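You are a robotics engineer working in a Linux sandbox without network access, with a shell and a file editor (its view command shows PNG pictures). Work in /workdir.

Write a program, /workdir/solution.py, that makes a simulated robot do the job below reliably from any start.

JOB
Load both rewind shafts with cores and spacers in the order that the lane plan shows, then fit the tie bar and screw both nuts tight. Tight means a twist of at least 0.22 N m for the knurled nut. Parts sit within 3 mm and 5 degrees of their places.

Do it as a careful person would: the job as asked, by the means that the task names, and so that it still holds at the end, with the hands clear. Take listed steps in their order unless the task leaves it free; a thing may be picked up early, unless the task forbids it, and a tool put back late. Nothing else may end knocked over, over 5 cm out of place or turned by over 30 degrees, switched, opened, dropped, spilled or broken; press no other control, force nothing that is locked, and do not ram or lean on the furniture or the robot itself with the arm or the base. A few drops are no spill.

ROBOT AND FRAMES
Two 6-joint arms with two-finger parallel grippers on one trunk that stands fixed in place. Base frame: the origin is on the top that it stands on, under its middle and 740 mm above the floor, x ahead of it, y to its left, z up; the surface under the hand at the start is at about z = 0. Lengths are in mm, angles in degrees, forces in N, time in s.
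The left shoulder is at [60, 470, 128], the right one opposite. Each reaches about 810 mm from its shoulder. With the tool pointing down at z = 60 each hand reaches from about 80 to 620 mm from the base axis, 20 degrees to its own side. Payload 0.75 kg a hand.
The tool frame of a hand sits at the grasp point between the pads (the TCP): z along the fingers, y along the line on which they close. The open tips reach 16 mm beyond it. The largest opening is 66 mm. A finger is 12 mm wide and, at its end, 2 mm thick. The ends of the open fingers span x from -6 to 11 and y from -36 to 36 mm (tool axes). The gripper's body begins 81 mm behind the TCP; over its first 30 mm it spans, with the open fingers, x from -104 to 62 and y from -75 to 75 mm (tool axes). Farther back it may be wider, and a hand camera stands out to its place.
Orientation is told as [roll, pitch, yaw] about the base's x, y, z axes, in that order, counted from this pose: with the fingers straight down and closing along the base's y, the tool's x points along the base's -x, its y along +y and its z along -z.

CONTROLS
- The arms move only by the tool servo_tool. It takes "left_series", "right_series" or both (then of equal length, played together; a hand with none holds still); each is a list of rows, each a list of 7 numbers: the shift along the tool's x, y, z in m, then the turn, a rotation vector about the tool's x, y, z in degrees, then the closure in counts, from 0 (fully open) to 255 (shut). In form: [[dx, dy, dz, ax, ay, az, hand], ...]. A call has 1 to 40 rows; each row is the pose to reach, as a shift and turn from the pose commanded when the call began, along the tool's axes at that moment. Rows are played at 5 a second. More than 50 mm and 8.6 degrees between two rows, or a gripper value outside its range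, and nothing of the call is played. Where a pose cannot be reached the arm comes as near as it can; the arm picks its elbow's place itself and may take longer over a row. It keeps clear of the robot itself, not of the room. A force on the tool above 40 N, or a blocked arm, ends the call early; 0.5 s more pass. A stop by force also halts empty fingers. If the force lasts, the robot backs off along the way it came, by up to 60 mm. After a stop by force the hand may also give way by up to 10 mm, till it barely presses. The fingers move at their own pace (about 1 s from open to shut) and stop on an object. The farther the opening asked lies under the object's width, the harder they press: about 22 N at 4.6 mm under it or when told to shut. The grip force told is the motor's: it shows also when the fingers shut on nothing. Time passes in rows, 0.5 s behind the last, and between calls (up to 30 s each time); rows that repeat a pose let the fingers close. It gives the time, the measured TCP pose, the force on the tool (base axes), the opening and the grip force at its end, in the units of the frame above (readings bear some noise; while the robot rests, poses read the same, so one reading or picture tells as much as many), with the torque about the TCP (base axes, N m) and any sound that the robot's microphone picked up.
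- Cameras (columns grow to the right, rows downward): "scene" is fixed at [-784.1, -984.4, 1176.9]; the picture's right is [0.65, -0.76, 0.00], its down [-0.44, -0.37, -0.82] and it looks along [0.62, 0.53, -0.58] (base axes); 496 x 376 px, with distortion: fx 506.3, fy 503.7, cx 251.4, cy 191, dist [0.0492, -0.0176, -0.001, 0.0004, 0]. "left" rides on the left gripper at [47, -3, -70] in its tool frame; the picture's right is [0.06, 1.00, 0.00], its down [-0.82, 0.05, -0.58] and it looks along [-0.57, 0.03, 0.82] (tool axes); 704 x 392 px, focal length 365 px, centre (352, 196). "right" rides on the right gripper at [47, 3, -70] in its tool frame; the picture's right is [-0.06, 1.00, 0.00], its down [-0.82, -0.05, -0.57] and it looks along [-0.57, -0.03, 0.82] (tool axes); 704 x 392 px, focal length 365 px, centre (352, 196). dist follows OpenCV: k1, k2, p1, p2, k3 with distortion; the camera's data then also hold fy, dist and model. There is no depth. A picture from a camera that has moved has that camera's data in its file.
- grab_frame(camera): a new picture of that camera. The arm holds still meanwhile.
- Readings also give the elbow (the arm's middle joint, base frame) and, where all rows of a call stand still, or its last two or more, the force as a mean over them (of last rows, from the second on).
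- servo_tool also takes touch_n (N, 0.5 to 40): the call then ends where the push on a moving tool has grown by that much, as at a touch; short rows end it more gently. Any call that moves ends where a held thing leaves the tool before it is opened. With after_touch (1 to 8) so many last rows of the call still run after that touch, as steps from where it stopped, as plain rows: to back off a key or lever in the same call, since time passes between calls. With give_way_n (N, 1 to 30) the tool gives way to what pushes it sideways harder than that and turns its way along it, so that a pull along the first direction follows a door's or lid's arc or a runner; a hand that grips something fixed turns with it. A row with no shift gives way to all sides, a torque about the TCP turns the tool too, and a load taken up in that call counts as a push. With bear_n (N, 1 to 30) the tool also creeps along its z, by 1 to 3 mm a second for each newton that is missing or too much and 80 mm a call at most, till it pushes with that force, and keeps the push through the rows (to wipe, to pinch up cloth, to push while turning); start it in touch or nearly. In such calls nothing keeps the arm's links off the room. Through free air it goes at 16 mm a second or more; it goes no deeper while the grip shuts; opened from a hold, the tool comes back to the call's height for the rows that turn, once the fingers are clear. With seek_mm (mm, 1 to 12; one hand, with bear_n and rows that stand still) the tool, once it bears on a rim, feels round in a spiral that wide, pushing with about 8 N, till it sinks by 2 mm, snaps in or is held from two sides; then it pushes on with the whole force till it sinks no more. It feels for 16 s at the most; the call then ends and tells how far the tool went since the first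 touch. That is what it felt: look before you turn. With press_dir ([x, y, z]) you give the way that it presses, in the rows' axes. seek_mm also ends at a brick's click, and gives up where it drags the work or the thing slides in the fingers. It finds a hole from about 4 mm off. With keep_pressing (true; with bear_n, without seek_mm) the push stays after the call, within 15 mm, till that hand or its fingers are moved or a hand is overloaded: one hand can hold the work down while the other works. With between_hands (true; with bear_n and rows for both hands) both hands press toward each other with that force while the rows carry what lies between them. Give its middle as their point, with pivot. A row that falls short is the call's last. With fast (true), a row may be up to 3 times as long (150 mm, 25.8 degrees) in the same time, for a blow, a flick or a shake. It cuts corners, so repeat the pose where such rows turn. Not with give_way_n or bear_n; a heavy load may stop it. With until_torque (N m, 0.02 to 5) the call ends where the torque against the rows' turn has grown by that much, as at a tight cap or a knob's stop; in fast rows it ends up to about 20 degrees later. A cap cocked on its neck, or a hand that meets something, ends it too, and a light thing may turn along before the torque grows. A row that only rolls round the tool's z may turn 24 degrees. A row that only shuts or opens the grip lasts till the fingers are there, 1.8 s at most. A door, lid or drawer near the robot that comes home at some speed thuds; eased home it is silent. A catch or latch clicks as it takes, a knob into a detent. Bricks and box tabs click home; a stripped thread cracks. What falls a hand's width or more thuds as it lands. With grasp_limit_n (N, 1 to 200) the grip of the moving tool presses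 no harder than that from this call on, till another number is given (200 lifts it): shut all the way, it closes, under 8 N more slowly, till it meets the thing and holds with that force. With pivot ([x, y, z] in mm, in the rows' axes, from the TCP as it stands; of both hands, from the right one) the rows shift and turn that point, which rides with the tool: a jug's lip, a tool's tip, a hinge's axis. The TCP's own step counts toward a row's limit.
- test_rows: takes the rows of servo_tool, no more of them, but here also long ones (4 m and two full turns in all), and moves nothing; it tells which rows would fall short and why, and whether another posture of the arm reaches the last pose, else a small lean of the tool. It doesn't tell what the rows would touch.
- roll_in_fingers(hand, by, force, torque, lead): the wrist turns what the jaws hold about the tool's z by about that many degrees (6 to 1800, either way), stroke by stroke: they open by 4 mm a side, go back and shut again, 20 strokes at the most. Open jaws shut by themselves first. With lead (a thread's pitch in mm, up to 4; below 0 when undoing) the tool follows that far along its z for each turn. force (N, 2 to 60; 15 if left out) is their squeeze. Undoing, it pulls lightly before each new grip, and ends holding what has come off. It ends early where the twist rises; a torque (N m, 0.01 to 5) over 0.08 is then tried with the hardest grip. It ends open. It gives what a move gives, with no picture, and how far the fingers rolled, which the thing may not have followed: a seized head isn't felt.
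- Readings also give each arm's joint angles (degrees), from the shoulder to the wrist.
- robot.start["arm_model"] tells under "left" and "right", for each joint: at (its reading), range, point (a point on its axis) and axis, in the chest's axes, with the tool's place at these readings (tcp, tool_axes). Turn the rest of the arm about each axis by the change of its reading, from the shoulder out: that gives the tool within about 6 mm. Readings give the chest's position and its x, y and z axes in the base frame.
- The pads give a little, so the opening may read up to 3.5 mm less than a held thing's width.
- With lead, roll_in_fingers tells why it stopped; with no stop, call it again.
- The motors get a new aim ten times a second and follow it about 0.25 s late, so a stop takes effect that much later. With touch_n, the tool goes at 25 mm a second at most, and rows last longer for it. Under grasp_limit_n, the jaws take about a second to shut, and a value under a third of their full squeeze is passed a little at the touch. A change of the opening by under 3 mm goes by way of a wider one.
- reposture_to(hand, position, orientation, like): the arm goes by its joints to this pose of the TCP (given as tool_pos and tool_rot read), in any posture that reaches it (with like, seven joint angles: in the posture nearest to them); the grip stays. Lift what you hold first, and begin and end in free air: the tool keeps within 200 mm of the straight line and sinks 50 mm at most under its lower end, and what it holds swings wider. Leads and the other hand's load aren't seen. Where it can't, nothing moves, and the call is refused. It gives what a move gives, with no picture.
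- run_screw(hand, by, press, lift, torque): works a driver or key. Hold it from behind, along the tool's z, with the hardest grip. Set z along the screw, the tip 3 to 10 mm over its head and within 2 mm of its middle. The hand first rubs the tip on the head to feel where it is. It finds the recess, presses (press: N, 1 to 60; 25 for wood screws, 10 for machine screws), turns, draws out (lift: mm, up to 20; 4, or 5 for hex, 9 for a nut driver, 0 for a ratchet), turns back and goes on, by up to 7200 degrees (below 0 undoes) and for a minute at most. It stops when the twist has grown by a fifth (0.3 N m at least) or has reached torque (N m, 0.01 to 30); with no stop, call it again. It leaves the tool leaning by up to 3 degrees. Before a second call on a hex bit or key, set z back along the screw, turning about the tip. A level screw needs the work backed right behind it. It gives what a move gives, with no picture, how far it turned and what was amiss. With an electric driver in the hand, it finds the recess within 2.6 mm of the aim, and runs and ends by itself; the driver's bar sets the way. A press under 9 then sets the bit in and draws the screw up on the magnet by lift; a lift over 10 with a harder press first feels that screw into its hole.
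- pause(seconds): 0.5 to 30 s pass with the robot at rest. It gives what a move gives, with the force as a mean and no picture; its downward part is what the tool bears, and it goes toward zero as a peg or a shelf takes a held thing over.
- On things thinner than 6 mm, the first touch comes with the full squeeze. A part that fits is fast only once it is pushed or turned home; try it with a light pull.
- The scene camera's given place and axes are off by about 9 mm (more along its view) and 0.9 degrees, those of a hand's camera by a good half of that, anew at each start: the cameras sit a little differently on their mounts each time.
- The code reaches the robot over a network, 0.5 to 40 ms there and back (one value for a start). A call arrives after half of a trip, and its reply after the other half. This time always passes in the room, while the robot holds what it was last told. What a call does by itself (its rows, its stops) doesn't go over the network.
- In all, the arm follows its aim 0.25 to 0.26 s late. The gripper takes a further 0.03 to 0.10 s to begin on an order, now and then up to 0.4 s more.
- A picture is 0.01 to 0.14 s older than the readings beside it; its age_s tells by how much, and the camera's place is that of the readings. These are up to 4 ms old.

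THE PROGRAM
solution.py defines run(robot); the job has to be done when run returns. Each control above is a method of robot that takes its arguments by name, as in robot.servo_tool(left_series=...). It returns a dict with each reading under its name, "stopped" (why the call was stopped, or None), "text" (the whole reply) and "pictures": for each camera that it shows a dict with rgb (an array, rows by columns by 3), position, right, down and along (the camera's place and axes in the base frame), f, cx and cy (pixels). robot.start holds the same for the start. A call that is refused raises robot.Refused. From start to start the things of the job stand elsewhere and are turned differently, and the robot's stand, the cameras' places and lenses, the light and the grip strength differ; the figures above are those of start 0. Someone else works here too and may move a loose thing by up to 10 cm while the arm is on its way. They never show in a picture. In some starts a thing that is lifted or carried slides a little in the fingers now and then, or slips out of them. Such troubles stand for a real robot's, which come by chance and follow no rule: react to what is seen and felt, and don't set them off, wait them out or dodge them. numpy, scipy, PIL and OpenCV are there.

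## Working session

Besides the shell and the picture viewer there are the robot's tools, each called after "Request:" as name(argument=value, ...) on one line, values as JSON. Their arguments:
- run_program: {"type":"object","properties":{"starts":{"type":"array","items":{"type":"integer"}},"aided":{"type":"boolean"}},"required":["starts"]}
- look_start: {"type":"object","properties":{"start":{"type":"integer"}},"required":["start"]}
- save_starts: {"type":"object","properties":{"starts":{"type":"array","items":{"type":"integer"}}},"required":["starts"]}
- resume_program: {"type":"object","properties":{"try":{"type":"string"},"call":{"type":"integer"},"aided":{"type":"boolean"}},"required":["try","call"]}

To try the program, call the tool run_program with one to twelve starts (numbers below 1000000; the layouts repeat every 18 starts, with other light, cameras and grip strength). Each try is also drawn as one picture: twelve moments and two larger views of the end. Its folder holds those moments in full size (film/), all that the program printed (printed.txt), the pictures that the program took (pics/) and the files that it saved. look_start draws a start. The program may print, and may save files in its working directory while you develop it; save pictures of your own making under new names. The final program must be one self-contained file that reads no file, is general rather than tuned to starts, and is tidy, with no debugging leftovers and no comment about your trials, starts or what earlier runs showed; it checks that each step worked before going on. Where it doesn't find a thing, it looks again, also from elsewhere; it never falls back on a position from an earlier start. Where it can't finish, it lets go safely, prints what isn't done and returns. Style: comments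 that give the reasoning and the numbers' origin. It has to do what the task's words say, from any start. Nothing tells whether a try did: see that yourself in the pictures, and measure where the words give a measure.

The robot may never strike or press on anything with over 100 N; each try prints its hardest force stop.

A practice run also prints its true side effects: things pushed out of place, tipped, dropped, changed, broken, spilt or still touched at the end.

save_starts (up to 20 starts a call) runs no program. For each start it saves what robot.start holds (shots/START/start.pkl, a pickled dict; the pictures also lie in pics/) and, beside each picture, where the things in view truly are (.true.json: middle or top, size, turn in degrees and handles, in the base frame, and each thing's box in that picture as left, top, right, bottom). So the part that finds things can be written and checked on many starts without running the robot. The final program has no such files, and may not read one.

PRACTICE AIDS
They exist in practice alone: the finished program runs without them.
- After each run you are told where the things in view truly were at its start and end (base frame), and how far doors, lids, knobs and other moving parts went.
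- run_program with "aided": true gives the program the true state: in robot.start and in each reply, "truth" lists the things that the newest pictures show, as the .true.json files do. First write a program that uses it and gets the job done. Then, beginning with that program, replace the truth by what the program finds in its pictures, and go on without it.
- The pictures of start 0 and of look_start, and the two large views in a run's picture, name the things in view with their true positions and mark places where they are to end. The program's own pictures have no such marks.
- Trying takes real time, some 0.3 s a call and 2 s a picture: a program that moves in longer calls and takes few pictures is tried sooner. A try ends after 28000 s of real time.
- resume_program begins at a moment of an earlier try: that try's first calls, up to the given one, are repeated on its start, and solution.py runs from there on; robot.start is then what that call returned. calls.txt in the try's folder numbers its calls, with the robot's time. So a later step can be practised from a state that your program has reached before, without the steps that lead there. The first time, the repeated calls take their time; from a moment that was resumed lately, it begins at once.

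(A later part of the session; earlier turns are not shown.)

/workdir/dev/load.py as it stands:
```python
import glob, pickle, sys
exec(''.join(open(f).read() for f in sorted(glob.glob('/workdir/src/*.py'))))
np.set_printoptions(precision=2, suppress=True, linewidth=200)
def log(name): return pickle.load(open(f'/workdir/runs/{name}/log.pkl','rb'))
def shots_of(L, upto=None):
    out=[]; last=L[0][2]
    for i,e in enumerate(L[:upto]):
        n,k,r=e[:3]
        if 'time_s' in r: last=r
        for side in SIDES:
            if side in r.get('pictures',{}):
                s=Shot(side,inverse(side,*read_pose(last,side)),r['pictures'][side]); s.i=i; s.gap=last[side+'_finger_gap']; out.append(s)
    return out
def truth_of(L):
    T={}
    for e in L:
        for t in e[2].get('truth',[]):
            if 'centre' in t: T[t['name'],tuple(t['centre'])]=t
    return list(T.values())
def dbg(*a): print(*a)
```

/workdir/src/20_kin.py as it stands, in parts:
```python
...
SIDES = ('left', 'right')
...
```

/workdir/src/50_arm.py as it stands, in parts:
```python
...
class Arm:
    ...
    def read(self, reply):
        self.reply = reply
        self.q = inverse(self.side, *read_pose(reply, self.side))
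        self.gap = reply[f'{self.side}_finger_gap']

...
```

```bash
cd /workdir && cat runs/009_start5/out.txt; ls runs/009_start5
```

```text
[51 77s] [('core 15 mm', [73.8, -105.9], 7), ('nut', [366.1, 142.7], 10), ('core 30 mm', [268.9, 147.5], 12), ('core 15 mm', [177.9, -146.6], 13), ('spacer 15 mm', [260.7, -236.6], 11), ('spacer 15 mm', [253.2, -323.4], 8), ('tie bar', [497.2, -35.6], 12), ('tie bar', [509.2, -151.7], 9), ('core 22 mm', [424.0, 259.4], 9), ('spacer 22 mm', [492.4, 123.9], 12), ('collar A', [366.9, -59.8], 9), ('spacer 30 mm', [452.4, -375.5], 5), ('spacer 22 mm', [391.5, -296.3], 8), ('collar B', [367.7, -176.5], 6), ('nut', [461.1, -248.8], 7), ('core 22 mm', [369.7, -455.1], 4)]
[53 91s] A brown 14.55
[53 91s] A blue 22.42
[53 91s] A brown 14.55
[53 91s] A red 30.91
[53 91s] A brown 21.82
[53 91s] B yellow 16.36
[53 91s] B brown 22.42
[53 91s] B yellow 15.15
[53 91s] B brown 30.3
[53 91s] B blue 21.82
[53 91s] plan core 15 mm 3.97 [ 177.94 -146.6 ] right [75, 0, 60]
[56 98s]   settle 0 [-1.31 -7.   16.12  0.3   0.05 -0.23] [ 0.07  0.45 -0.14  0.18  0.02  0.09] 117.0
[57 100s]   settle 1 [0.53 0.36 0.96 0.3  0.01 0.02] [-0.01  0.34 -0.11  0.27 -0.06 -0.06] 116.0
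[57 100s]   settle 0 [ 0.53  0.36 19.96  0.3   0.01  0.02] [-0.01  0.34 -0.11  0.27 -0.06 -0.06] 116.0
[58 101s]   settle 1 [ 0.12 -0.67 -0.41 -0.02 -0.05 -0.05] [-0.02  0.32 -0.01  0.22 -0.14 -0.02] 118.0
[59 103s] gripped 44.0 [ 2.56  0.04 12.26]
[61 107s] held core 15 mm [ 2.56  0.   12.26 -0.21] [ 2.46 -0.11 11.09  0.61] 652 0.64
[61 107s]   settle 0 [-0.88 -0.59 59.16 -0.91  0.4   0.19] [ 0.04 -0.06  0.69  0.15 -0.37 -0.09] 38.0
[62 109s]   settle 1 [ 1.62  0.25  0.98 -0.07 -0.13 -0.38] [-0.    0.12  0.27  0.05 -0.15  0.1 ] 55.0
[63 111s]   settle 2 [ 0.28 -0.79  0.96 -0.28  0.09 -0.08] [-0.03  0.03  0.31 -0.   -0.11  0.12] 55.0
[64 112s]   settle 3 [-0.55 -0.6   0.56 -0.27  0.3   0.22] [-0.04  0.04  0.23  0.05  0.1  -0.02] 55.0
[65 113s]   settle 4 [ 0.42  0.25  0.89 -0.02 -0.07  0.21] [-0.03 -0.    0.21  0.01  0.05 -0.15] 55.0
[66 116s] lowered [-0.84 -0.68  0.18] [-1.0, -1.2, 12.5] 45.1
[69 122s] SEATED ................|...############
[69 122s] plan spacer 15 mm 3.62 [ 253.18 -323.02] right [45, 0, 45]
[72 129s]   settle 0 [-6.17 -6.66 17.   -0.05  0.24 -0.38] [-0.17  0.42 -0.25 -0.04  0.33 -0.13] 138.0
[73 131s]   settle 1 [-0.94 -1.29 -1.2  -0.03  0.27 -0.27] [-0.31  0.46 -0.11  0.07  0.29 -0.18] 138.0
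[73 131s]   settle 0 [-0.94 -1.29 17.8  -0.03  0.27 -0.27] [-0.31  0.46 -0.11  0.07  0.29 -0.18] 138.0
[74 132s]   settle 1 [ 0.04  1.12 -0.06  0.26 -0.26 -0.06] [-0.21  0.4  -0.03  0.11  0.05 -0.08] 139.0
[75 134s]   settle 2 [ 0.33  0.35  0.01 -0.08 -0.47  0.36] [-0.02  0.39  0.   -0.19 -0.07  0.11] 139.0
[76 136s] gripped 50.3 [ 3.89  0.05 13.5 ]
[78 139s] held spacer 15 mm [ 3.89  0.   13.5   0.18] [ 4.56  0.04 12.04  1.2 ] 679 0.55
[78 139s]   settle 0 [-2.33  1.07 58.61 -0.58  0.94  0.02] [ 0.11  0.39 -0.01 -0.04 -0.03  0.23] 75.0
[79 141s]   settle 1 [-0.5  -1.08  1.04 -0.11  0.26  0.13] [ 0.05  0.35 -0.08  0.02  0.24  0.08] 85.0
[80 143s]   settle 2 [ 0.14 -0.57 -2.45 -0.04  0.05  0.11] [ 0.01  0.43  0.09  0.03  0.07 -0.03] 86.0
[81 144s]   settle 3 [-0.39 -0.07  0.34 -0.11  0.12  0.12] [ 0.02  0.41  0.07  0.03  0.14 -0.09] 85.0
[82 147s] lowered [-0.16 -0.56  1.68] [-1.2, -2.2, 5.2] 50.3
[85 152s] SEATED ...........#####|###############
[85 152s] plan spacer 22 mm 4.07 [ 390.97 -296.01] right [60, 0, 60]
[88 158s]   settle 0 [-2.55 -7.   10.43 -0.12 -0.04 -0.09] [ 0.15  0.32 -0.04 -0.19  0.15  0.14] 110.0
[89 160s]   settle 1 [ 1.29 -0.6   0.94 -0.08  0.05 -0.02] [ 0.07  0.37 -0.25 -0.22  0.36  0.08] 109.0
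[89 160s]   settle 0 [ 1.29 -0.6  24.94 -0.08  0.05 -0.02] [ 0.07  0.37 -0.25 -0.22  0.36  0.08] 109.0
[90 162s]   settle 1 [ 0.19 -0.5  -0.25 -0.01 -0.16 -0.12] [ 0.05  0.33 -0.15 -0.28  0.22  0.17] 111.0
[91 164s] gripped 50.3 [ 3.36 -0.03 11.15]
[93 167s] held spacer 22 mm [ 3.36 -0.   11.15  0.17] [ 4.03 -0.12  9.75  1.01] 603 0.36
[93 167s]   settle 0 [ 0.29 -0.73 55.95 -0.6   0.7   0.36] [-0.06  0.34  0.   -0.09  0.1  -0.1 ] 38.0
[94 170s]   settle 1 [-0.76  0.73  1.21  0.11  0.12  0.11] [-0.03  0.35 -0.17  0.01  0.24 -0.13] 55.0
[95 171s]   settle 2 [-0.65 -0.28 -0.31  0.01 -0.03 -0.2 ] [-0.    0.22  0.1  -0.01  0.08  0.02] 55.0
[96 172s]   settle 3 [ 0.5  -0.26  0.21  0.23 -0.08  0.19] [-0.06  0.22  0.08  0.04  0.08 -0.16] 55.0
[97 174s]   settle 4 [ 1.02 -0.33  0.61  0.3  -0.33 -0.31] [-0.11  0.14  0.15 -0.01 -0.05 -0.02] 55.0
[98 175s]   settle 5 [-0.01  0.08  0.73  0.4  -0.16 -0.11] [-0.13  0.1   0.12  0.06 -0.04  0.02] 56.0
[99 178s] lowered [-0.2  -0.6   0.92] [-0.2, -1.2, 13.5] 50.3
[102 183s] SEATED ................|..#############
[102 183s] plan core 22 mm 3.86 [ 369.09 -454.47] right [0, 0, 45]
[105 190s]   settle 0 [-7.84  0.26 11.28 -0.19 -0.21  0.15] [ 0.34  0.21 -0.18 -0.38  0.21  0.36] 125.0
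[106 192s]   settle 1 [-0.29 -0.26 -0.53 -0.13 -0.02  0.11] [ 0.37  0.21 -0.11 -0.48  0.13  0.38] 124.0
[106 192s]   settle 0 [-0.29 -0.26 23.47 -0.13 -0.02  0.11] [ 0.37  0.21 -0.11 -0.48  0.13  0.38] 124.0
[107 194s]   settle 1 [ 0.61 -0.9  -0.43 -0.01 -0.22 -0.2 ] [ 0.28  0.22 -0.06 -0.49 -0.06  0.41] 125.0
[108 195s]   settle 2 [ 0.58 -0.67 -0.46 -0.    0.28 -0.18] [ 0.19  0.4  -0.23 -0.48  0.09  0.43] 125.0
[109 197s] gripped 43.3 [ 4.9  -0.05 11.75]
[111 201s] held core 22 mm [ 4.9  -0.   11.75 -0.27] [ 5.88 -0.29 11.69  0.96] 578 0.83
[111 201s]   settle 0 [-3.33 -3.33 55.04 -0.83  1.16  0.22] [ 0.15  0.19  0.11 -0.35  0.06  0.25] 75.0
[112 203s]   settle 1 [0.16 0.79 0.2  0.07 0.22 0.13] [ 0.13  0.31 -0.09 -0.22  0.21  0.13] 84.0
[113 205s]   settle 2 [-0.37  0.56 -1.01 -0.07  0.36  0.13] [ 0.12  0.35 -0.05 -0.1   0.15  0.03] 84.0
[114 206s]   settle 3 [-0.42  0.63 -0.12 -0.28  0.58  0.15] [ 0.12  0.46 -0.22  0.02  0.34 -0.08] 84.0
[115 207s]   settle 4 [ 1.3  -0.42 -0.46 -0.63  0.25 -0.34] [ 0.11  0.54 -0.3  -0.15  0.34  0.14] 84.0
[116 208s]   settle 5 [ 0.26  0.38 -0.24 -0.56  0.58  0.06] [ 0.12  0.59 -0.38 -0.15  0.39  0.11] 84.0
[117 212s] lowered [ 3.36  2.85 11.64] [2.8, 4.4, 21.2] 37.4
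[120 216s] SEATED ..............##|###############
[120 216s] plan core 15 mm 5.17 [  74.06 -106.  ] right [165, 0, 60]
[123 226s]   settle 0 [ 7.75 -2.02 16.83  0.04  0.04  0.26] [-0.07  0.24 -0.03  0.15  0.11 -0.24] 112.0
[124 228s]   settle 1 [-0.59  0.45 -0.33 -0.21  0.02 -0.1 ] [-0.02  0.38 -0.19  0.16  0.26 -0.13] 112.0
[124 228s]   settle 0 [-0.59  0.45 18.67 -0.21  0.02 -0.1 ] [-0.02  0.38 -0.19  0.16  0.26 -0.13] 112.0
[125 229s]   settle 1 [-0.23  0.63  0.4   0.3  -0.08  0.23] [ 0.03  0.31 -0.13  0.11  0.1  -0.19] 114.0
[126 231s] gripped 44.4 [ 3.7   0.25 12.68]
[129 237s] held core 15 mm [ 3.7   0.   12.68  0.09] [ 3.37 -0.21 12.9   0.93] 669 0.78
[129 237s]   settle 0 [ 0.79  0.24 56.52 -1.    0.27 -0.41] [ 0.07  0.47 -0.29 -0.07  0.17  0.06] 37.0
[130 239s]   settle 1 [-0.37 -1.58 -0.79 -0.17  0.04  0.1 ] [ 0.05  0.33  0.04 -0.11  0.08 -0.03] 56.0
[131 241s]   settle 2 [ 1.    0.16  0.79  0.43 -0.31 -0.11] [-0.    0.27  0.04 -0.11 -0.05 -0.01] 56.0
[132 242s]   settle 3 [-0.24  0.19  1.79  0.53 -0.14 -0.01] [-0.03  0.17  0.01  0.02 -0.03 -0.03] 56.0
[133 245s] lowered [ 0.4   0.3  12.53] [1.0, -0.9, 15.5] 44.0
[136 250s] SEATED ................|###############
[136 250s] plan spacer 15 mm 1.75 [ 260.64 -236.18] right [-15, 0, 45]
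[139 256s]   settle 0 [-7.7   2.1  16.74 -0.03 -0.08 -0.49] [-0.12  0.24  0.03 -0.13  0.04  0.14] 124.0
[140 258s]   settle 1 [-0.27  1.25 -0.27  0.05  0.26  0.44] [-0.1   0.39 -0.13  0.04  0.14 -0.21] 125.0
[140 258s]   settle 0 [-0.27  1.25 18.73  0.05  0.26  0.44] [-0.1   0.39 -0.13  0.04  0.14 -0.21] 125.0
[141 260s]   settle 1 [ 0.92 -0.26 -0.26 -0.19 -0.1  -0.33] [-0.11  0.47 -0.2  -0.12  0.18  0.08] 126.0
[142 262s] gripped 50.3 [ 4.39  0.13 12.94]
[144 266s] held spacer 15 mm [ 4.39  0.   12.94  0.15] [ 4.6   0.08 12.44  0.84] 693 0.49
[144 266s]   settle 0 [-2.92 -0.24 57.63 -0.48  0.63  0.3 ] [-0.    0.36 -0.   -0.06  0.14  0.01] 75.0
[145 268s]   settle 1 [ 0.07 -0.22 -0.03  0.2  -0.23 -0.2 ] [-0.02  0.22  0.21 -0.07 -0.11  0.12] 86.0
[146 271s] lowered [-0.16 -0.49  0.64] [-0.8, -0.8, 3.4] 49.6
[149 276s] SEATED ................|..#############
[149 276s] plan spacer 30 mm 0.85 [ 451.87 -375.36] right [45, 0, 60]
[152 282s]   settle 0 [-4.41 -6.19  2.04  0.03 -0.06 -0.24] [ 0.03  0.11  0.07 -0.26 -0.02  0.03] 103.0
[153 283s]   settle 1 [ 1.18  0.4  -0.66 -0.08  0.38 -0.44] [ 0.03  0.42 -0.31 -0.24  0.3   0.29] 101.0
[153 283s]   settle 0 [ 1.18  0.4  23.34 -0.08  0.38 -0.44] [ 0.03  0.42 -0.31 -0.24  0.3   0.29] 101.0
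[154 285s]   settle 1 [ 0.2   0.12 -0.39 -0.02  0.06  0.47] [ 0.04  0.49 -0.37 -0.25  0.33  0.02] 103.0
[155 287s] gripped 50.7 [ 3.7  -0.11 15.13]
[157 291s] held spacer 30 mm [ 3.7  -0.   15.13  0.14] [ 3.84 -0.13 14.47  0.81] 540 0.39
[157 291s]   settle 0 [-0.58  0.73 47.98 -0.05  0.44 -0.15] [ 0.02  0.27  0.08  0.   -0.12  0.15] 39.0
[158 293s]   settle 1 [-0.84 -0.51 -1.62 -0.31  0.17  0.16] [ 0.06  0.32  0.18 -0.03 -0.06  0.09] 53.0
[159 295s]   settle 2 [-0.07 -0.04  0.81 -0.02 -0.12  0.06] [ 0.08  0.23  0.25 -0.09 -0.12  0.08] 53.0
[160 298s] lowered [-0.16 -0.73  0.97] [0.7, 1.7, 4.4] 50.7
[163 303s] SEATED ................|.##############
[163 303s] plan core 30 mm 7.63 [268.72 147.15] right [75, 24, 45]
[166 309s]   settle 0 [ -7.38 -17.87   0.42  -0.03   0.18  -0.07] [0.16 0.21 0.24 0.08 0.2  0.06] 55.0
[167 311s]   settle 1 [ 1.11 -0.13 -0.58  0.19 -0.24 -0.1 ] [ 0.14  0.1   0.57 -0.04 -0.17  0.1 ] 44.0
[167 311s]   settle 0 [ 1.11 -0.13 23.42  0.19 -0.24 -0.1 ] [ 0.14  0.1   0.57 -0.04 -0.17  0.1 ] 44.0
[168 313s]   settle 1 [ 0.43 -0.51 -0.43 -0.15  0.01  0.19] [ 0.1   0.14  0.5   0.01 -0.06 -0.07] 46.0
[169 315s] gripped 42.5 [ 2.86  0.14 14.79]
[171 320s] held core 30 mm [ 2.86  0.   14.79 23.75] [ 3.19 -0.27 14.56 19.08] 384 0.47
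[171 320s]   settle 0 [ 0.83  1.58 49.25  3.15 -3.4  -0.04] [ 0.25  0.32  0.22 -0.19  0.07  0.15] 99.0
[172 322s]   settle 1 [ 0.78 -0.67  1.43  0.35 -0.   -0.06] [ 0.07  0.2   0.22  0.04  0.04 -0.05] 102.0
[173 323s]   settle 2 [ 1.02 -0.42 -0.09  0.09 -0.4  -0.02] [ 0.05  0.24  0.21 -0.1  -0.03 -0.03] 103.0
[174 324s]   settle 3 [-0.58  0.62  0.09  0.15 -0.05 -0.12] [ 0.12  0.26  0.19 -0.11  0.01  0.12] 103.0
[175 326s]   settle 4 [0.13 0.52 0.41 0.21 0.01 0.01] [0.09 0.3  0.1  0.01 0.05 0.05] 102.0
[176 327s]   settle 5 [-0.19 -0.01 -0.63  0.07  0.15  0.01] [ 0.05  0.34  0.13  0.14  0.04 -0.03] 103.0
[177 330s] lowered [ 6.72  5.88 30.97] [-4.0, -3.1, 30.9] 43.7
[180 334s] SEATED ................|...............
[180 334s] plan core 22 mm 7.42 [423.68 259.01] left [-30, 24, -60]
[184 344s]   settle 0 [-18.11  13.87   9.47   0.55  -0.24   0.4 ] [ 0.34  0.47 -0.18 -1.26  0.38  1.31] 125.0
[185 346s]   settle 1 [ 0.59 -0.21  0.12 -0.14 -0.08 -0.21] [ 0.27  0.49 -0.19 -0.99  0.29  0.9 ] 121.0
[185 346s]   settle 0 [ 0.59 -0.21 24.12 -0.14 -0.08 -0.21] [ 0.27  0.49 -0.19 -0.99  0.29  0.9 ] 121.0
[186 347s]   settle 1 [-0.51  0.28 -0.79 -0.15 -0.06 -0.17] [ 0.21  0.48 -0.02 -0.69  0.05  0.51] 122.0
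[187 350s] gripped 42.9 [ 0.06 -0.91 11.28]
[189 354s] held core 22 mm [ 0.06 -0.   11.28 23.82] [ 0.09 -0.25 10.17 25.49] 425 0.84
[189 354s]   settle 0 [-0.27  0.15 57.62  1.51  1.23 -0.32] [ 0.11  0.31  0.25 -0.39  0.08  0.26] 37.0
[190 356s]   settle 1 [-0.17 -0.67 -0.02  0.13  0.2  -0.13] [ 0.1   0.51 -0.12 -0.28  0.39  0.16] 55.0
[191 357s]   settle 2 [-0.38 -0.17  0.98  0.13  0.21 -0.13] [ 0.09  0.42 -0.05 -0.17  0.33  0.06] 55.0
[192 360s] lowered [ 1.23 -1.22  9.94] [-1.6, 1.2, 14.3] 42.5
[195 365s] SEATED ................|...............
[195 365s] plan spacer 22 mm 10.97 [491.53 123.84] left [-45, 0, None]
[198 372s]   settle 0 [-4.37  5.51  8.21 -0.17 -0.12  0.22] [ 0.03  0.28  0.21 -0.24 -0.19  0.14] 55.0
[199 373s]   settle 1 [-0.24  0.38  0.68  0.26  0.01  0.1 ] [ 0.06  0.3   0.1  -0.35  0.01  0.25] 52.0
[199 373s]   settle 0 [-0.24  0.38 24.68  0.26  0.01  0.1 ] [ 0.06  0.3   0.1  -0.35  0.01  0.25] 52.0
[200 375s]   settle 1 [-0.74  0.12 -4.1   0.26  0.14 -0.31] [ 0.11  0.51  0.18 -0.42 -0.12  0.13] 55.0
[201 376s]   settle 2 [ 0.66 -0.42  2.22  0.19  0.22 -0.14] [ 0.11  0.52 -0.11 -0.43  0.13  0.04] 53.0
[202 377s]   settle 3 [-0.65  0.78 -4.75  0.28  0.43  0.18] [ 0.08  0.62  0.27 -0.39 -0.24  0.12] 54.0
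[203 379s]   settle 4 [ 0.35 -0.03  2.98  0.27  0.57  0.14] [ 0.04  0.62 -0.09 -0.3   0.19  0.13] 53.0
[204 380s]   settle 5 [ 0.11  0.83 -1.37  0.41  0.28 -0.03] [ 0.02  0.57  0.16 -0.38 -0.02  0.12] 54.0
[205 382s] gripped 50.7 [ 3.1  -0.43 10.54]
[205 382s] put down [230. -75.  11.] -30
[207 390s]   settle 0 [-0.83  0.04 33.39 -0.56 -0.29 -0.09] [-0.02  0.7  -0.09 -0.02  0.29  0.02] 39.0
[208 391s]   settle 1 [-0.75  1.74 -0.38  0.19  0.19  0.02] [-0.03  0.5   0.35  0.06  0.2   0.01] 43.0
[212 399s] plan spacer 22 mm 2.12 [229.59 -78.34] right [60, 0, 45]
[216 411s]   settle 0 [-3.37 -6.42 10.1   0.25 -0.11 -0.16] [ 0.08  0.09  0.23  0.04 -0.07  0.13] 97.0
[217 413s]   settle 1 [-0.65 -0.63  0.19 -0.    0.02  0.23] [ 0.11 -0.    0.35  0.05 -0.1   0.01] 96.0
[217 413s]   settle 0 [-0.65 -0.63 24.19 -0.    0.02  0.23] [ 0.11 -0.    0.35  0.05 -0.1   0.01] 96.0
[218 414s]   settle 1 [ 1.59  0.73 -0.55 -0.19  0.08 -0.05] [ 0.02  0.23  0.03  0.05  0.11 -0.05] 97.0
[219 416s]   settle 2 [ 0.41  0.06 -0.68 -0.5   0.17 -0.34] [0.   0.25 0.06 0.01 0.03 0.16] 97.0
[220 418s] gripped 50.7 [ 3.28  0.35 11.5 ]
[222 421s] held spacer 22 mm [ 3.28  0.   11.5  -0.81] [ 4.18 -0.1  10.83 -0.04] 582 0.47
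[222 421s]   settle 0 [-0.75 -0.95 54.75 -0.81  0.44  0.58] [ 0.1   0.22  0.27 -0.15 -0.09 -0.1 ] 74.0
[223 423s]   settle 1 [ 1.23  1.12 11.27  0.52 -0.61 -0.29] [ 0.11 -0.13 -0.53 -0.18  0.58  0.08] 83.0
[224 424s]   settle 2 [ 1.57  1.18  7.51  1.01 -1.13  0.07] [ 0.1  -0.69 -0.59 -0.21  0.3   0.04] 84.0
[225 426s]   settle 3 [ 1.24  1.09  7.01  1.01 -0.98 -0.13] [ 0.08 -1.23 -0.63 -0.17  0.02  0.1 ] 84.0
[226 427s]   settle 4 [ 0.79  0.51  5.09  0.73 -0.58  0.47] [ 0.03 -1.61 -0.66 -0.1  -0.11 -0.25] 84.0
[227 428s]   settle 5 [ 0.29  0.18  2.56  0.52 -0.77  0.17] [ 0.07 -1.63 -0.89 -0.19  0.1  -0.29] 85.0
[228 430s] lowered [-2.03 -2.32 -2.21] [2.3, -1.0, 27.3] 44.0
[231 434s] SEATED ................|...............
[231 434s] Traceback (most recent call last):
  File "solution.py", line 1167, in run
    try: _run(Rec(robot))
         ~~~~^^^^^^^^^^^^
  File "solution.py", line 1141, in run
    pickle.dump(job_state(job), open('rings.pkl', 'wb'))  # DEV
                ~~~~~~~~~^^^^^
  File "solution.py", line 1177, in job_state
    arms=[{k: np.copy(getattr(a, k)) for k in ('hang', 'drag', 'doubt', 'heading', 'command')} for a in job.arms])
                      ~~~~~~~^^^^^^
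AttributeError: 'Arm' object has no attribute 'hang'

[231 434s] real 363.1 cpu 35.34
calls.txt
film
film.png
log.pkl
out.txt
pics
printed.txt
solution.py
```

```bash
cd /workdir && cat dev/m.py; ls runs/009_start5/pics | tr '\n' ' '; for s in 1 8 13; do echo; echo $s; grep -E 'held|lowered|SEATED|plan|STOP|LOST|NOT' runs/009_start$s/out.txt | cut -c1-130; done
```

```text
#!/usr/bin/env python3
"""m.py out cols scale files...  -> montage"""
import sys, numpy as np, cv2, os
out, cols, sc = sys.argv[1], int(sys.argv[2]), float(sys.argv[3])
ims=[]
for f in sys.argv[4:]:
    rot = f.endswith('@'); f=f.rstrip('@')
    im=cv2.imread(f)
    if rot: im=im[::-1,::-1].copy()
    im=cv2.resize(im,None,fx=sc,fy=sc,interpolation=cv2.INTER_CUBIC if sc>1 else cv2.INTER_AREA)
    cv2.putText(im,os.path.basename(f)[:-4],(3,12),0,0.45,(0,255,255),1)
    ims.append(im)
h=max(i.shape[0] for i in ims); w=max(i.shape[1] for i in ims)
ims=[np.pad(i,((0,h-i.shape[0]+2),(0,w-i.shape[1]+2),(0,0))) for i in ims]
while len(ims)%cols: ims.append(np.zeros_like(ims[0]))
cv2.imwrite('/workdir/pics/'+out+'.png',np.vstack([np.hstack(ims[i:i+cols]) for i in range(0,len(ims),cols)]))
000_left.json 000_left.png 000_right.json 000_right.png 000_scene.json 000_scene.png 005_left.json 005_left.png 008_left.json 008_left.png 010_left.json 010_left.png 013_left.json 013_left.png 015_left.json 015_left.png 018_left.json 018_left.png 020_left.json 020_left.png 023_left.json 023_left.png 025_left.json 025_left.png 028_left.json 028_left.png 030_left.json 030_left.png 033_left.json 033_left.png 037_right.json 037_right.png 039_right.json 039_right.png 042_right.json 042_right.png 044_right.json 044_right.png 046_right.json 046_right.png 049_right.json 049_right.png 051_right.json 051_right.png 054_right.json 054_right.png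 056_right.json 056_right.png 059_right.json 059_right.png 061_right.json 061_right.png 064_right.json 064_right.png 067_right.json 067_right.png 071_right.json 071_right.png 077_right.json 077_right.png 087_right.json 087_right.png 091_right.json 091_right.png 098_right.json 098_right.png 107_right.json 107_right.png 111_right.json 111_right.png 117_right.json 117_right.png 127_right.json 127_right.png 131_right.json 131_right.png 138_right.json 138_right.png 148_right.json 148_right.png 152_right.json 152_right.png 158_right.json 158_right.png 166_right.json 166_right.png 170_right.json 170_right.png 175_right.json 175_right.png 181_right.json 181_right.png 184_right.json 184_right.png 190_right.json 190_right.png 197_right.json 197_right.png 200_right.json 200_right.png 206_right.json 206_right.png 215_right.json 215_right.png 220_left.json 220_left.png 225_left.json 225_left.png 232_left.json 232_left.png 235_left.json 235_left.png 251_left.json 251_left.png 255_right.json 255_right.png 262_right.json 262_right.png 271_right.json 271_right.png 
1
[53 93s] plan core 15 mm 4.95 [109.61 126.06] left [-75, 0, -45]
[62 113s] held core 15 mm [ 3.35 -0.   12.65  0.12] [ 3.42  0.22 12.38  1.19] 741 0.59
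[65 120s] lowered [-0.04  0.54  6.56] [-3.1, 4.5, 9.0] 43.7
[68 125s] SEATED ................|..#############
[68 125s] plan spacer 15 mm 3.51 [ 188.72 -183.39] right [60, 0, 60]
[78 146s] held spacer 15 mm [ 2.95 -0.   12.41 -0.35] [ 3.12 -0.01 11.51  0.37] 675 0.42
[82 155s] lowered [-0.24 -0.22  0.55] [-0.7, -0.4, 5.2] 51.1
[85 159s] SEATED .............###|###############
[85 159s] plan spacer 22 mm 5.16 [471.61 161.1 ] left [-45, 0, -45]
[94 180s] held spacer 22 mm [ 2.9   0.   10.03 -0.09] [3.3  0.15 9.42 0.88] 747 0.4
[97 187s] lowered [-0.11  0.65 -0.66] [-2.5, 2.6, 11.5] 49.9
[100 193s] SEATED ...............#|###############
[100 193s] plan core 22 mm 6.79 [ 478.59 -368.1 ] right [-60, 0, 60]
[112 219s] held core 22 mm [ 2.93  0.   10.55  0.06] [ 2.6   0.04 11.12  0.94] 610 0.53
[117 229s] lowered [-0.63  0.47  0.64] [3.4, 0.4, 3.4] 45.2
[120 234s] SEATED ................|###############
[120 234s] plan core 15 mm 7.12 [508.3 -83.8] right [45, 16, 60]
[128 250s] held core 15 mm [ 1.77 -0.   11.94 15.78] [ 1.61 -0.02 11.32 16.74] 610 0.52
[137 266s] lowered [-0.1   0.31  4.39] [1.3, 1.4, 3.7] 45.2
[140 270s] SEATED ................|.##############
[140 270s] plan spacer 15 mm 1.54 [ 164.48 -288.07] right [45, 0, 60]
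[148 287s] held spacer 15 mm [ 3.26 -0.   12.62 -0.36] [ 3.1   0.05 11.96  0.85] 672 0.38
[150 292s] lowered [-0.17  0.    0.44] [1.5, 0.9, 4.0] 50.3
[153 297s] SEATED ................|..#############
[153 297s] plan spacer 30 mm 6.41 [530.87  51.88] left [-45, 24, -45]
[162 318s] held spacer 30 mm [ 1.16  0.   14.5  23.82] [ 1.86  0.13 13.13 24.05] 429 0.37
[165 324s] lowered [ 0.32 -0.02 -1.  ] [0.3, 0.4, 4.8] 50.3
[168 329s] SEATED ...............#|###############
[168 329s] plan core 30 mm 4.44 [105.41 -46.18] right [15, 0, 60]
[178 352s] held core 30 mm [ 3.24 -0.   16.32 -0.18] [ 2.95 -0.06 16.95  0.76] 583 0.45
[181 359s] lowered [-0.09  0.19  2.38] [0.4, 2.2, 3.7] 45.6
[184 363s] SEATED ................|###############
[184 363s] plan core 22 mm 1.84 [421.73 316.62] left [-45, 0, -45]
[188 374s] NOT THERE [('tie bar', array([243.5 , -32.86])), ('core 22 mm', array([360.47, 292.83]))]
[188 374s] plan core 22 mm 3.38 [360.47 292.83] left [-30, 0, -45]
[196 390s] held core 22 mm [ 3.27  0.   12.13  0.06] [ 3.03  0.21 12.29  0.96] 750 0.6
[207 407s] lowered [1.13 0.02 7.75] [6.2, -6.2, 3.0] 44.5
[210 411s] SEATED ...............#|###############
[210 411s] plan spacer 22 mm 0.26 [ 399.46 -210.08] right [45, 0, 60]
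[219 430s] held spacer 22 mm [ 3.09 -0.   10.91 -0.05] [ 3.13 -0.04 10.58  0.83] 636 0.37
[225 440s] lowered [-0.66 -0.51 -0.62] [0.6, 0.2, 3.5] 49.5
[228 445s] SEATED ................|.##############

8
[53 92s] plan core 15 mm 3.82 [218.98 264.88] left [-60, 0, -45]
[57 101s] NOT THERE [('core 30 mm', array([486.73, 470.44])), ('core 15 mm', array([163.57, 230.03]))]
[57 101s] plan core 15 mm 4.52 [477.15 355.51] left [-45, 0, -45]
[65 119s] held core 15 mm [ 2.58  0.   11.61 -0.35] [ 2.51  0.19 10.52  0.65] 697 0.58
[67 124s] lowered [0.33 0.05 0.49] [1.3, -1.5, 2.9] 44.6
[70 129s] SEATED ................|...############
[70 129s] plan spacer 15 mm 8.74 [ 372.81 -283.46] right [30, 16, 60]
[79 149s] held spacer 15 mm [ 4.13  0.   13.18 16.24] [ 3.68 -0.01 12.24 16.74] 759 0.57
[82 156s] lowered [0.11 0.31 0.52] [2.0, 2.4, 4.2] 49.9
[85 161s] SEATED ..............##|###############
[85 161s] plan spacer 22 mm 3.83 [400.21 292.06] left [-30, 0, -45]
[94 180s] held spacer 22 mm [ 2.6   0.   10.72 -0.06] [2.94 0.13 9.72 0.79] 642 0.4
[98 188s] lowered [-0.15  0.1   0.3 ] [0.3, -0.1, 2.4] 50.4
[101 193s] SEATED ................|..#############
[101 193s] plan core 22 mm 7.02 [ 87.76 162.89] left [-105, 8, -60]
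[109 210s] held core 22 mm [ 3.39  0.   11.4   8.13] [ 3.26  0.16 11.79  9.19] 745 0.58
[114 219s] lowered [-0.56  0.26 -0.67] [1.1, -1.0, 10.4] 45.6
[117 224s] SEATED ...............#|###############
[117 224s] plan core 15 mm 3.53 [163.2  230.36] left [-75, 0, -45]
[125 239s] held core 15 mm [ 3.15  0.   13.96 -0.29] [ 3.07  0.22 14.45  0.97] 727 0.62
[129 247s] lowered [ 0.14 -0.07  1.21] [1.1, -0.9, 3.7] 44.6
[132 252s] SEATED ................|...############
[132 252s] plan spacer 15 mm 6.58 [ 222.28 -245.33] right [60, 16, 60]
[141 271s] held spacer 15 mm [ 3.72  0.   13.74 16.48] [ 4.25  0.02 12.79 17.07] 780 0.53
[145 279s] lowered [-0.13 -0.36 -0.13] [-0.1, -0.4, 5.4] 50.9
[148 284s] SEATED ................|.##############
[148 284s] plan spacer 30 mm 10.21 [ 334.78 -177.68] right [60, 0, None]
[161 312s] plan spacer 30 mm 2.44 [130.06 -24.32] left [-45, 0, -45]
[171 334s] held spacer 30 mm [ 3.58 -0.   15.43 -0.1 ] [ 3.47  0.13 15.25  0.81] 500 0.42
[174 340s] lowered [-0.08  0.29  1.29] [0.8, -1.2, 2.2] 49.9
[177 345s] SEATED ................|.##############
[177 345s] plan core 30 mm 3.79 [485.76 469.57] left [-30, 8, -60]
[186 363s] held core 30 mm [ 4.34 -0.   15.19  8.21] [ 4.42  0.12 14.85  9.02] 731 0.5
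[197 380s] lowered [-0.34  0.28 -2.54] [1.1, -1.9, 5.8] 45.6
[200 384s] SEATED ...............#|###############
[200 384s] plan core 22 mm 15.61 [519.3  -73.09] right [45, 16, None]
[215 420s] plan core 22 mm 2.45 [130.68 -25.83] left [-45, 0, -45]
[225 444s] held core 22 mm [ 2.7   0.   10.95 -0.11] [ 1.99  0.13 11.79  0.78] 673 0.58
[228 449s] lowered [ 0.21 -0.4  -0.36] [1.6, -1.1, 3.3] 45.6
[231 454s] SEATED ................|.##############
[231 454s] plan spacer 22 mm 8.77 [312.9  -89.27] right [60, 16, 60]
[241 475s] held spacer 22 mm [ 2.74  0.   11.33 16.38] [ 3.14 -0.03 10.63 17.14] 677 0.44
[248 486s] lowered [-0.07 -0.35  0.04] [1.1, 1.4, 4.2] 49.9
[251 490s] SEATED ...............#|###############

13
[53 92s] plan core 15 mm 3.85 [290.21 285.05] left [-45, 0, -60]
[63 113s] held core 15 mm [ 3.6   0.   13.23 -0.53] [ 3.38  0.13 12.21  0.26] 696 0.66
[65 118s] lowered [-0.3   0.03  6.28] [0.3, 1.5, 8.2] 44.5
[68 123s] SEATED ................|...############
[68 123s] plan spacer 15 mm 3.88 [ 216.23 -162.1 ] right [60, 0, 60]
[77 142s] held spacer 15 mm [ 2.47  0.   12.19 -0.01] [ 2.98 -0.04 10.7   0.57] 654 0.49
[81 150s] lowered [-0.54 -0.63  1.41] [-2.8, -4.7, 10.6] 50.7
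[84 156s] SEATED ................|###############
[84 156s] plan spacer 22 mm 7.95 [420.39 270.91] left [-30, 0, -60]
[93 177s] held spacer 22 mm [ 3.4  -0.   10.88 -0.04] [4.56 0.17 9.15 0.87] 609 0.38
[100 189s] lowered [-0.25  0.09  2.01] [0.8, 0.4, 3.6] 49.5
[103 193s] SEATED ................|.##############
[103 193s] plan core 22 mm 4.19 [ 449.43 -183.49] right [45, 0, 60]
[112 214s] held core 22 mm [ 3.01  0.   12.07  0.02] [ 3.33 -0.04 11.23  0.73] 610 0.61
[118 224s] lowered [-0.13 -0.04  0.08] [1.2, -0.1, 10.7] 44.5
[121 230s] SEATED ................|###############
[121 230s] plan core 15 mm 8.49 [447.92 -28.27] left [-30, 16, -45]
[130 252s] held core 15 mm [ 3.12  0.   11.62 15.93] [ 2.15  0.19 11.83 16.73] 642 0.76
[135 261s] lowered [ 3.73 -3.28 15.65] [1.5, -1.3, 16.4] 43.3
[138 265s] SEATED ................|...############
[138 265s] plan spacer 15 mm 1.96 [  61.08 -200.28] right [90, 0, 60]
[147 286s] held spacer 15 mm [ 2.87  0.   12.05 -0.04] [ 3.08 -0.05 11.46  0.87] 629 0.5
[150 292s] lowered [-0.29 -0.2   0.46] [1.1, 1.0, 2.9] 50.7
[153 297s] SEATED ................|.##############
[153 297s] plan spacer 30 mm 7.72 [ 372.15 -231.4 ] right [45, 24, 60]
[161 313s] held spacer 30 mm [ 2.36  0.   15.12 23.96] [ 2.48  0.   14.19 24.94] 466 0.33
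[172 329s] lowered [-0.29 -0.3  -0.07] [0.0, -1.0, 3.3] 50.3
[175 334s] SEATED ...............#|###############
[175 334s] plan core 30 mm 3.38 [433.13 110.58] left [-30, 8, -60]
[185 357s] held core 30 mm [ 2.7   0.   13.11  7.77] [ 2.65  0.1  13.16  8.46] 603 0.74
[190 366s] lowered [ 0.42 -1.22 23.91] [-1.8, 3.9, 22.9] 44.1
[193 371s] SEATED ................|...............
[193 371s] plan core 22 mm 0.55 [210.65 296.29] left [-45, 0, -60]
[202 387s] held core 22 mm [ 3.71 -0.   11.73 -0.21] [ 3.35  0.07 12.13  0.7 ] 634 0.84
[206 394s] lowered [ 0.16 -0.42  9.52] [-0.2, 1.2, 13.3] 44.5
[209 399s] SEATED ................|.##############
[209 399s] plan spacer 22 mm 4.92 [ 366.3  -365.08] right [-60, 0, 60]
[220 423s] held spacer 22 mm [ 2.72 -0.   12.8   0.09] [ 3.5   0.01 12.12  0.88] 504 0.48
[224 430s] lowered [ 0.05 -0.37 -0.79] [0.3, 2.3, 6.6] 50.7
[227 435s] SEATED ................|..#############
```

View /workdir/runs/009_start5/film.png

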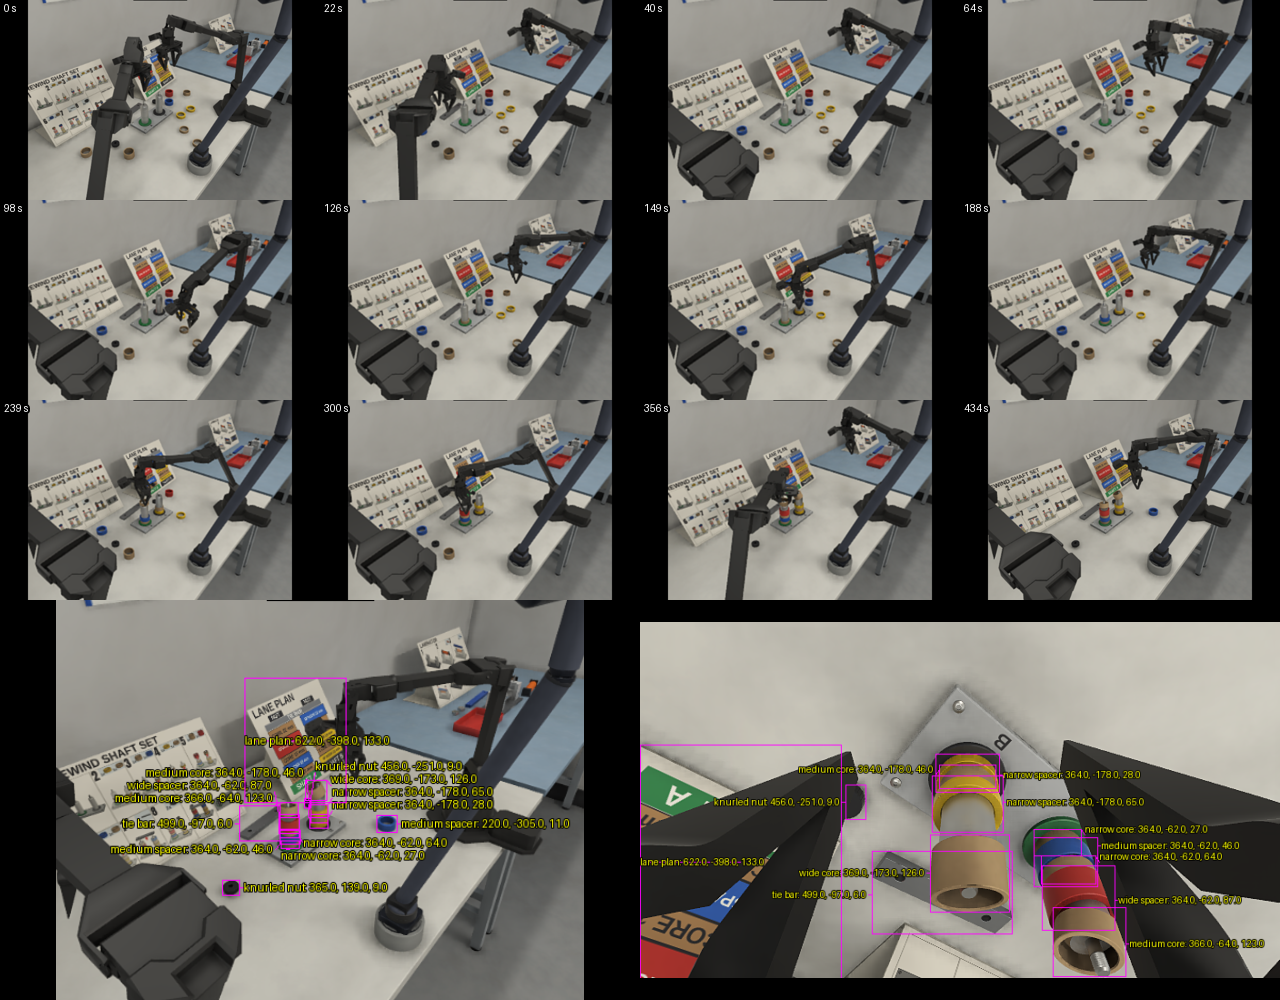

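```bash
cd /workdir && P=runs/009_start5/pics; python3 dev/m.py a 2 0.95 $P/206_right.png $P/215_right.png $P/225_left.png $P/232_left.png $P/138_right.png $P/148_right.png; python3 - <<'E'
exec(open('dev/load.py').read())
L=log('009_start5')
for i in (59,66,76,82,109,117,169,177,187,192):
    n,k,r=L[i]; print(i,n,[ (r[s+'_finger_gap'],r[s+'_grip_force']) for s in SIDES], r['stopped'])
print(L[117][2]['text'])
for i in (171,180,189):
    for t in L[i][2].get('truth',[]):
        if 'core' in t['name'] and t['centre'][2]>100: print(i,t)
E
```

```text
59 servo_tool [(65.9, 0.0), (44.0, 32.5)] None
66 servo_tool [(65.9, 0.0), (45.1, 33.6)] None
76 servo_tool [(65.9, 0.1), (50.3, 33.1)] None
82 servo_tool [(65.9, 0.1), (50.3, 33.0)] None
109 servo_tool [(65.9, 0.1), (43.3, 32.0)] None
117 servo_tool [(65.9, 0.1), (37.4, 32.9)] None
169 servo_tool [(65.9, 0.1), (42.5, 31.9)] None
177 servo_tool [(65.9, 0.2), (43.7, 32.5)] None
187 servo_tool [(42.9, 31.8), (65.9, 0.0)] None
192 servo_tool [(42.5, 31.2), (65.9, 0.0)] None
time_s: 211.5
left_tool_pos: [268.1, 505.9, 302.3]
left_tool_rot: [-0.3, 12.2, -30.3]
left_force: [0.3, -0.8, 0.0]
left_moment: [0.01, 0.0, 0.0]
left_finger_gap: 65.9
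left_grip_force: 0.1
left_joint angles: [-3.6, -20.0, 0.0, 97.0, -7.1, 113.2, -36.1]
left_elbow: [13.0, 467.0, 429.9]
right_tool_pos: [374.5, -175.2, 84.2]
right_tool_rot: [-1.3, 0.2, 45.5]
right_force: [2.8, 4.4, 21.2]
right_moment: [-0.36, 0.29, 0.01]
right_finger_gap: 37.4
right_grip_force: 32.9
right_joint angles: [43.8, 18.6, 0.0, 92.8, -1.4, 68.8, -1.2]
right_elbow: [170.0, -365.2, 392.9]
right joints allow a turn about the tool's z of: [170.0, -170.0]
chest position: [-0.0, 0.1, 128.0]
chest axes: [[1.0, 0.0, 0.0002], [0.0, 1.0, -0.0001], [-0.0002, 0.0001, 1.0]]
171 {'name': 'wide core', 'centre': [364.0, -177.0, 197.0], 'size': [47.0, 47.0, 30.0], 'yaw': -28.0, 'tilt': 0, 'foot_top_z': [182.0, 212.0]}
180 {'name': 'wide core', 'centre': [369.0, -173.0, 126.0], 'size': [47.0, 47.0, 30.0], 'yaw': -31.0, 'tilt': 25, 'foot_top_z': [100.0, 152.0]}
189 {'name': 'medium core', 'centre': [364.0, -63.0, 199.0], 'size': [47.0, 47.0, 22.0], 'yaw': 41.0, 'tilt': 1, 'foot_top_z': [187.0, 210.0]}
189 {'name': 'wide core', 'centre': [369.0, -173.0, 126.0], 'size': [47.0, 47.0, 30.0], 'yaw': -31.0, 'tilt': 25, 'foot_top_z': [100.0, 152.0]}
```

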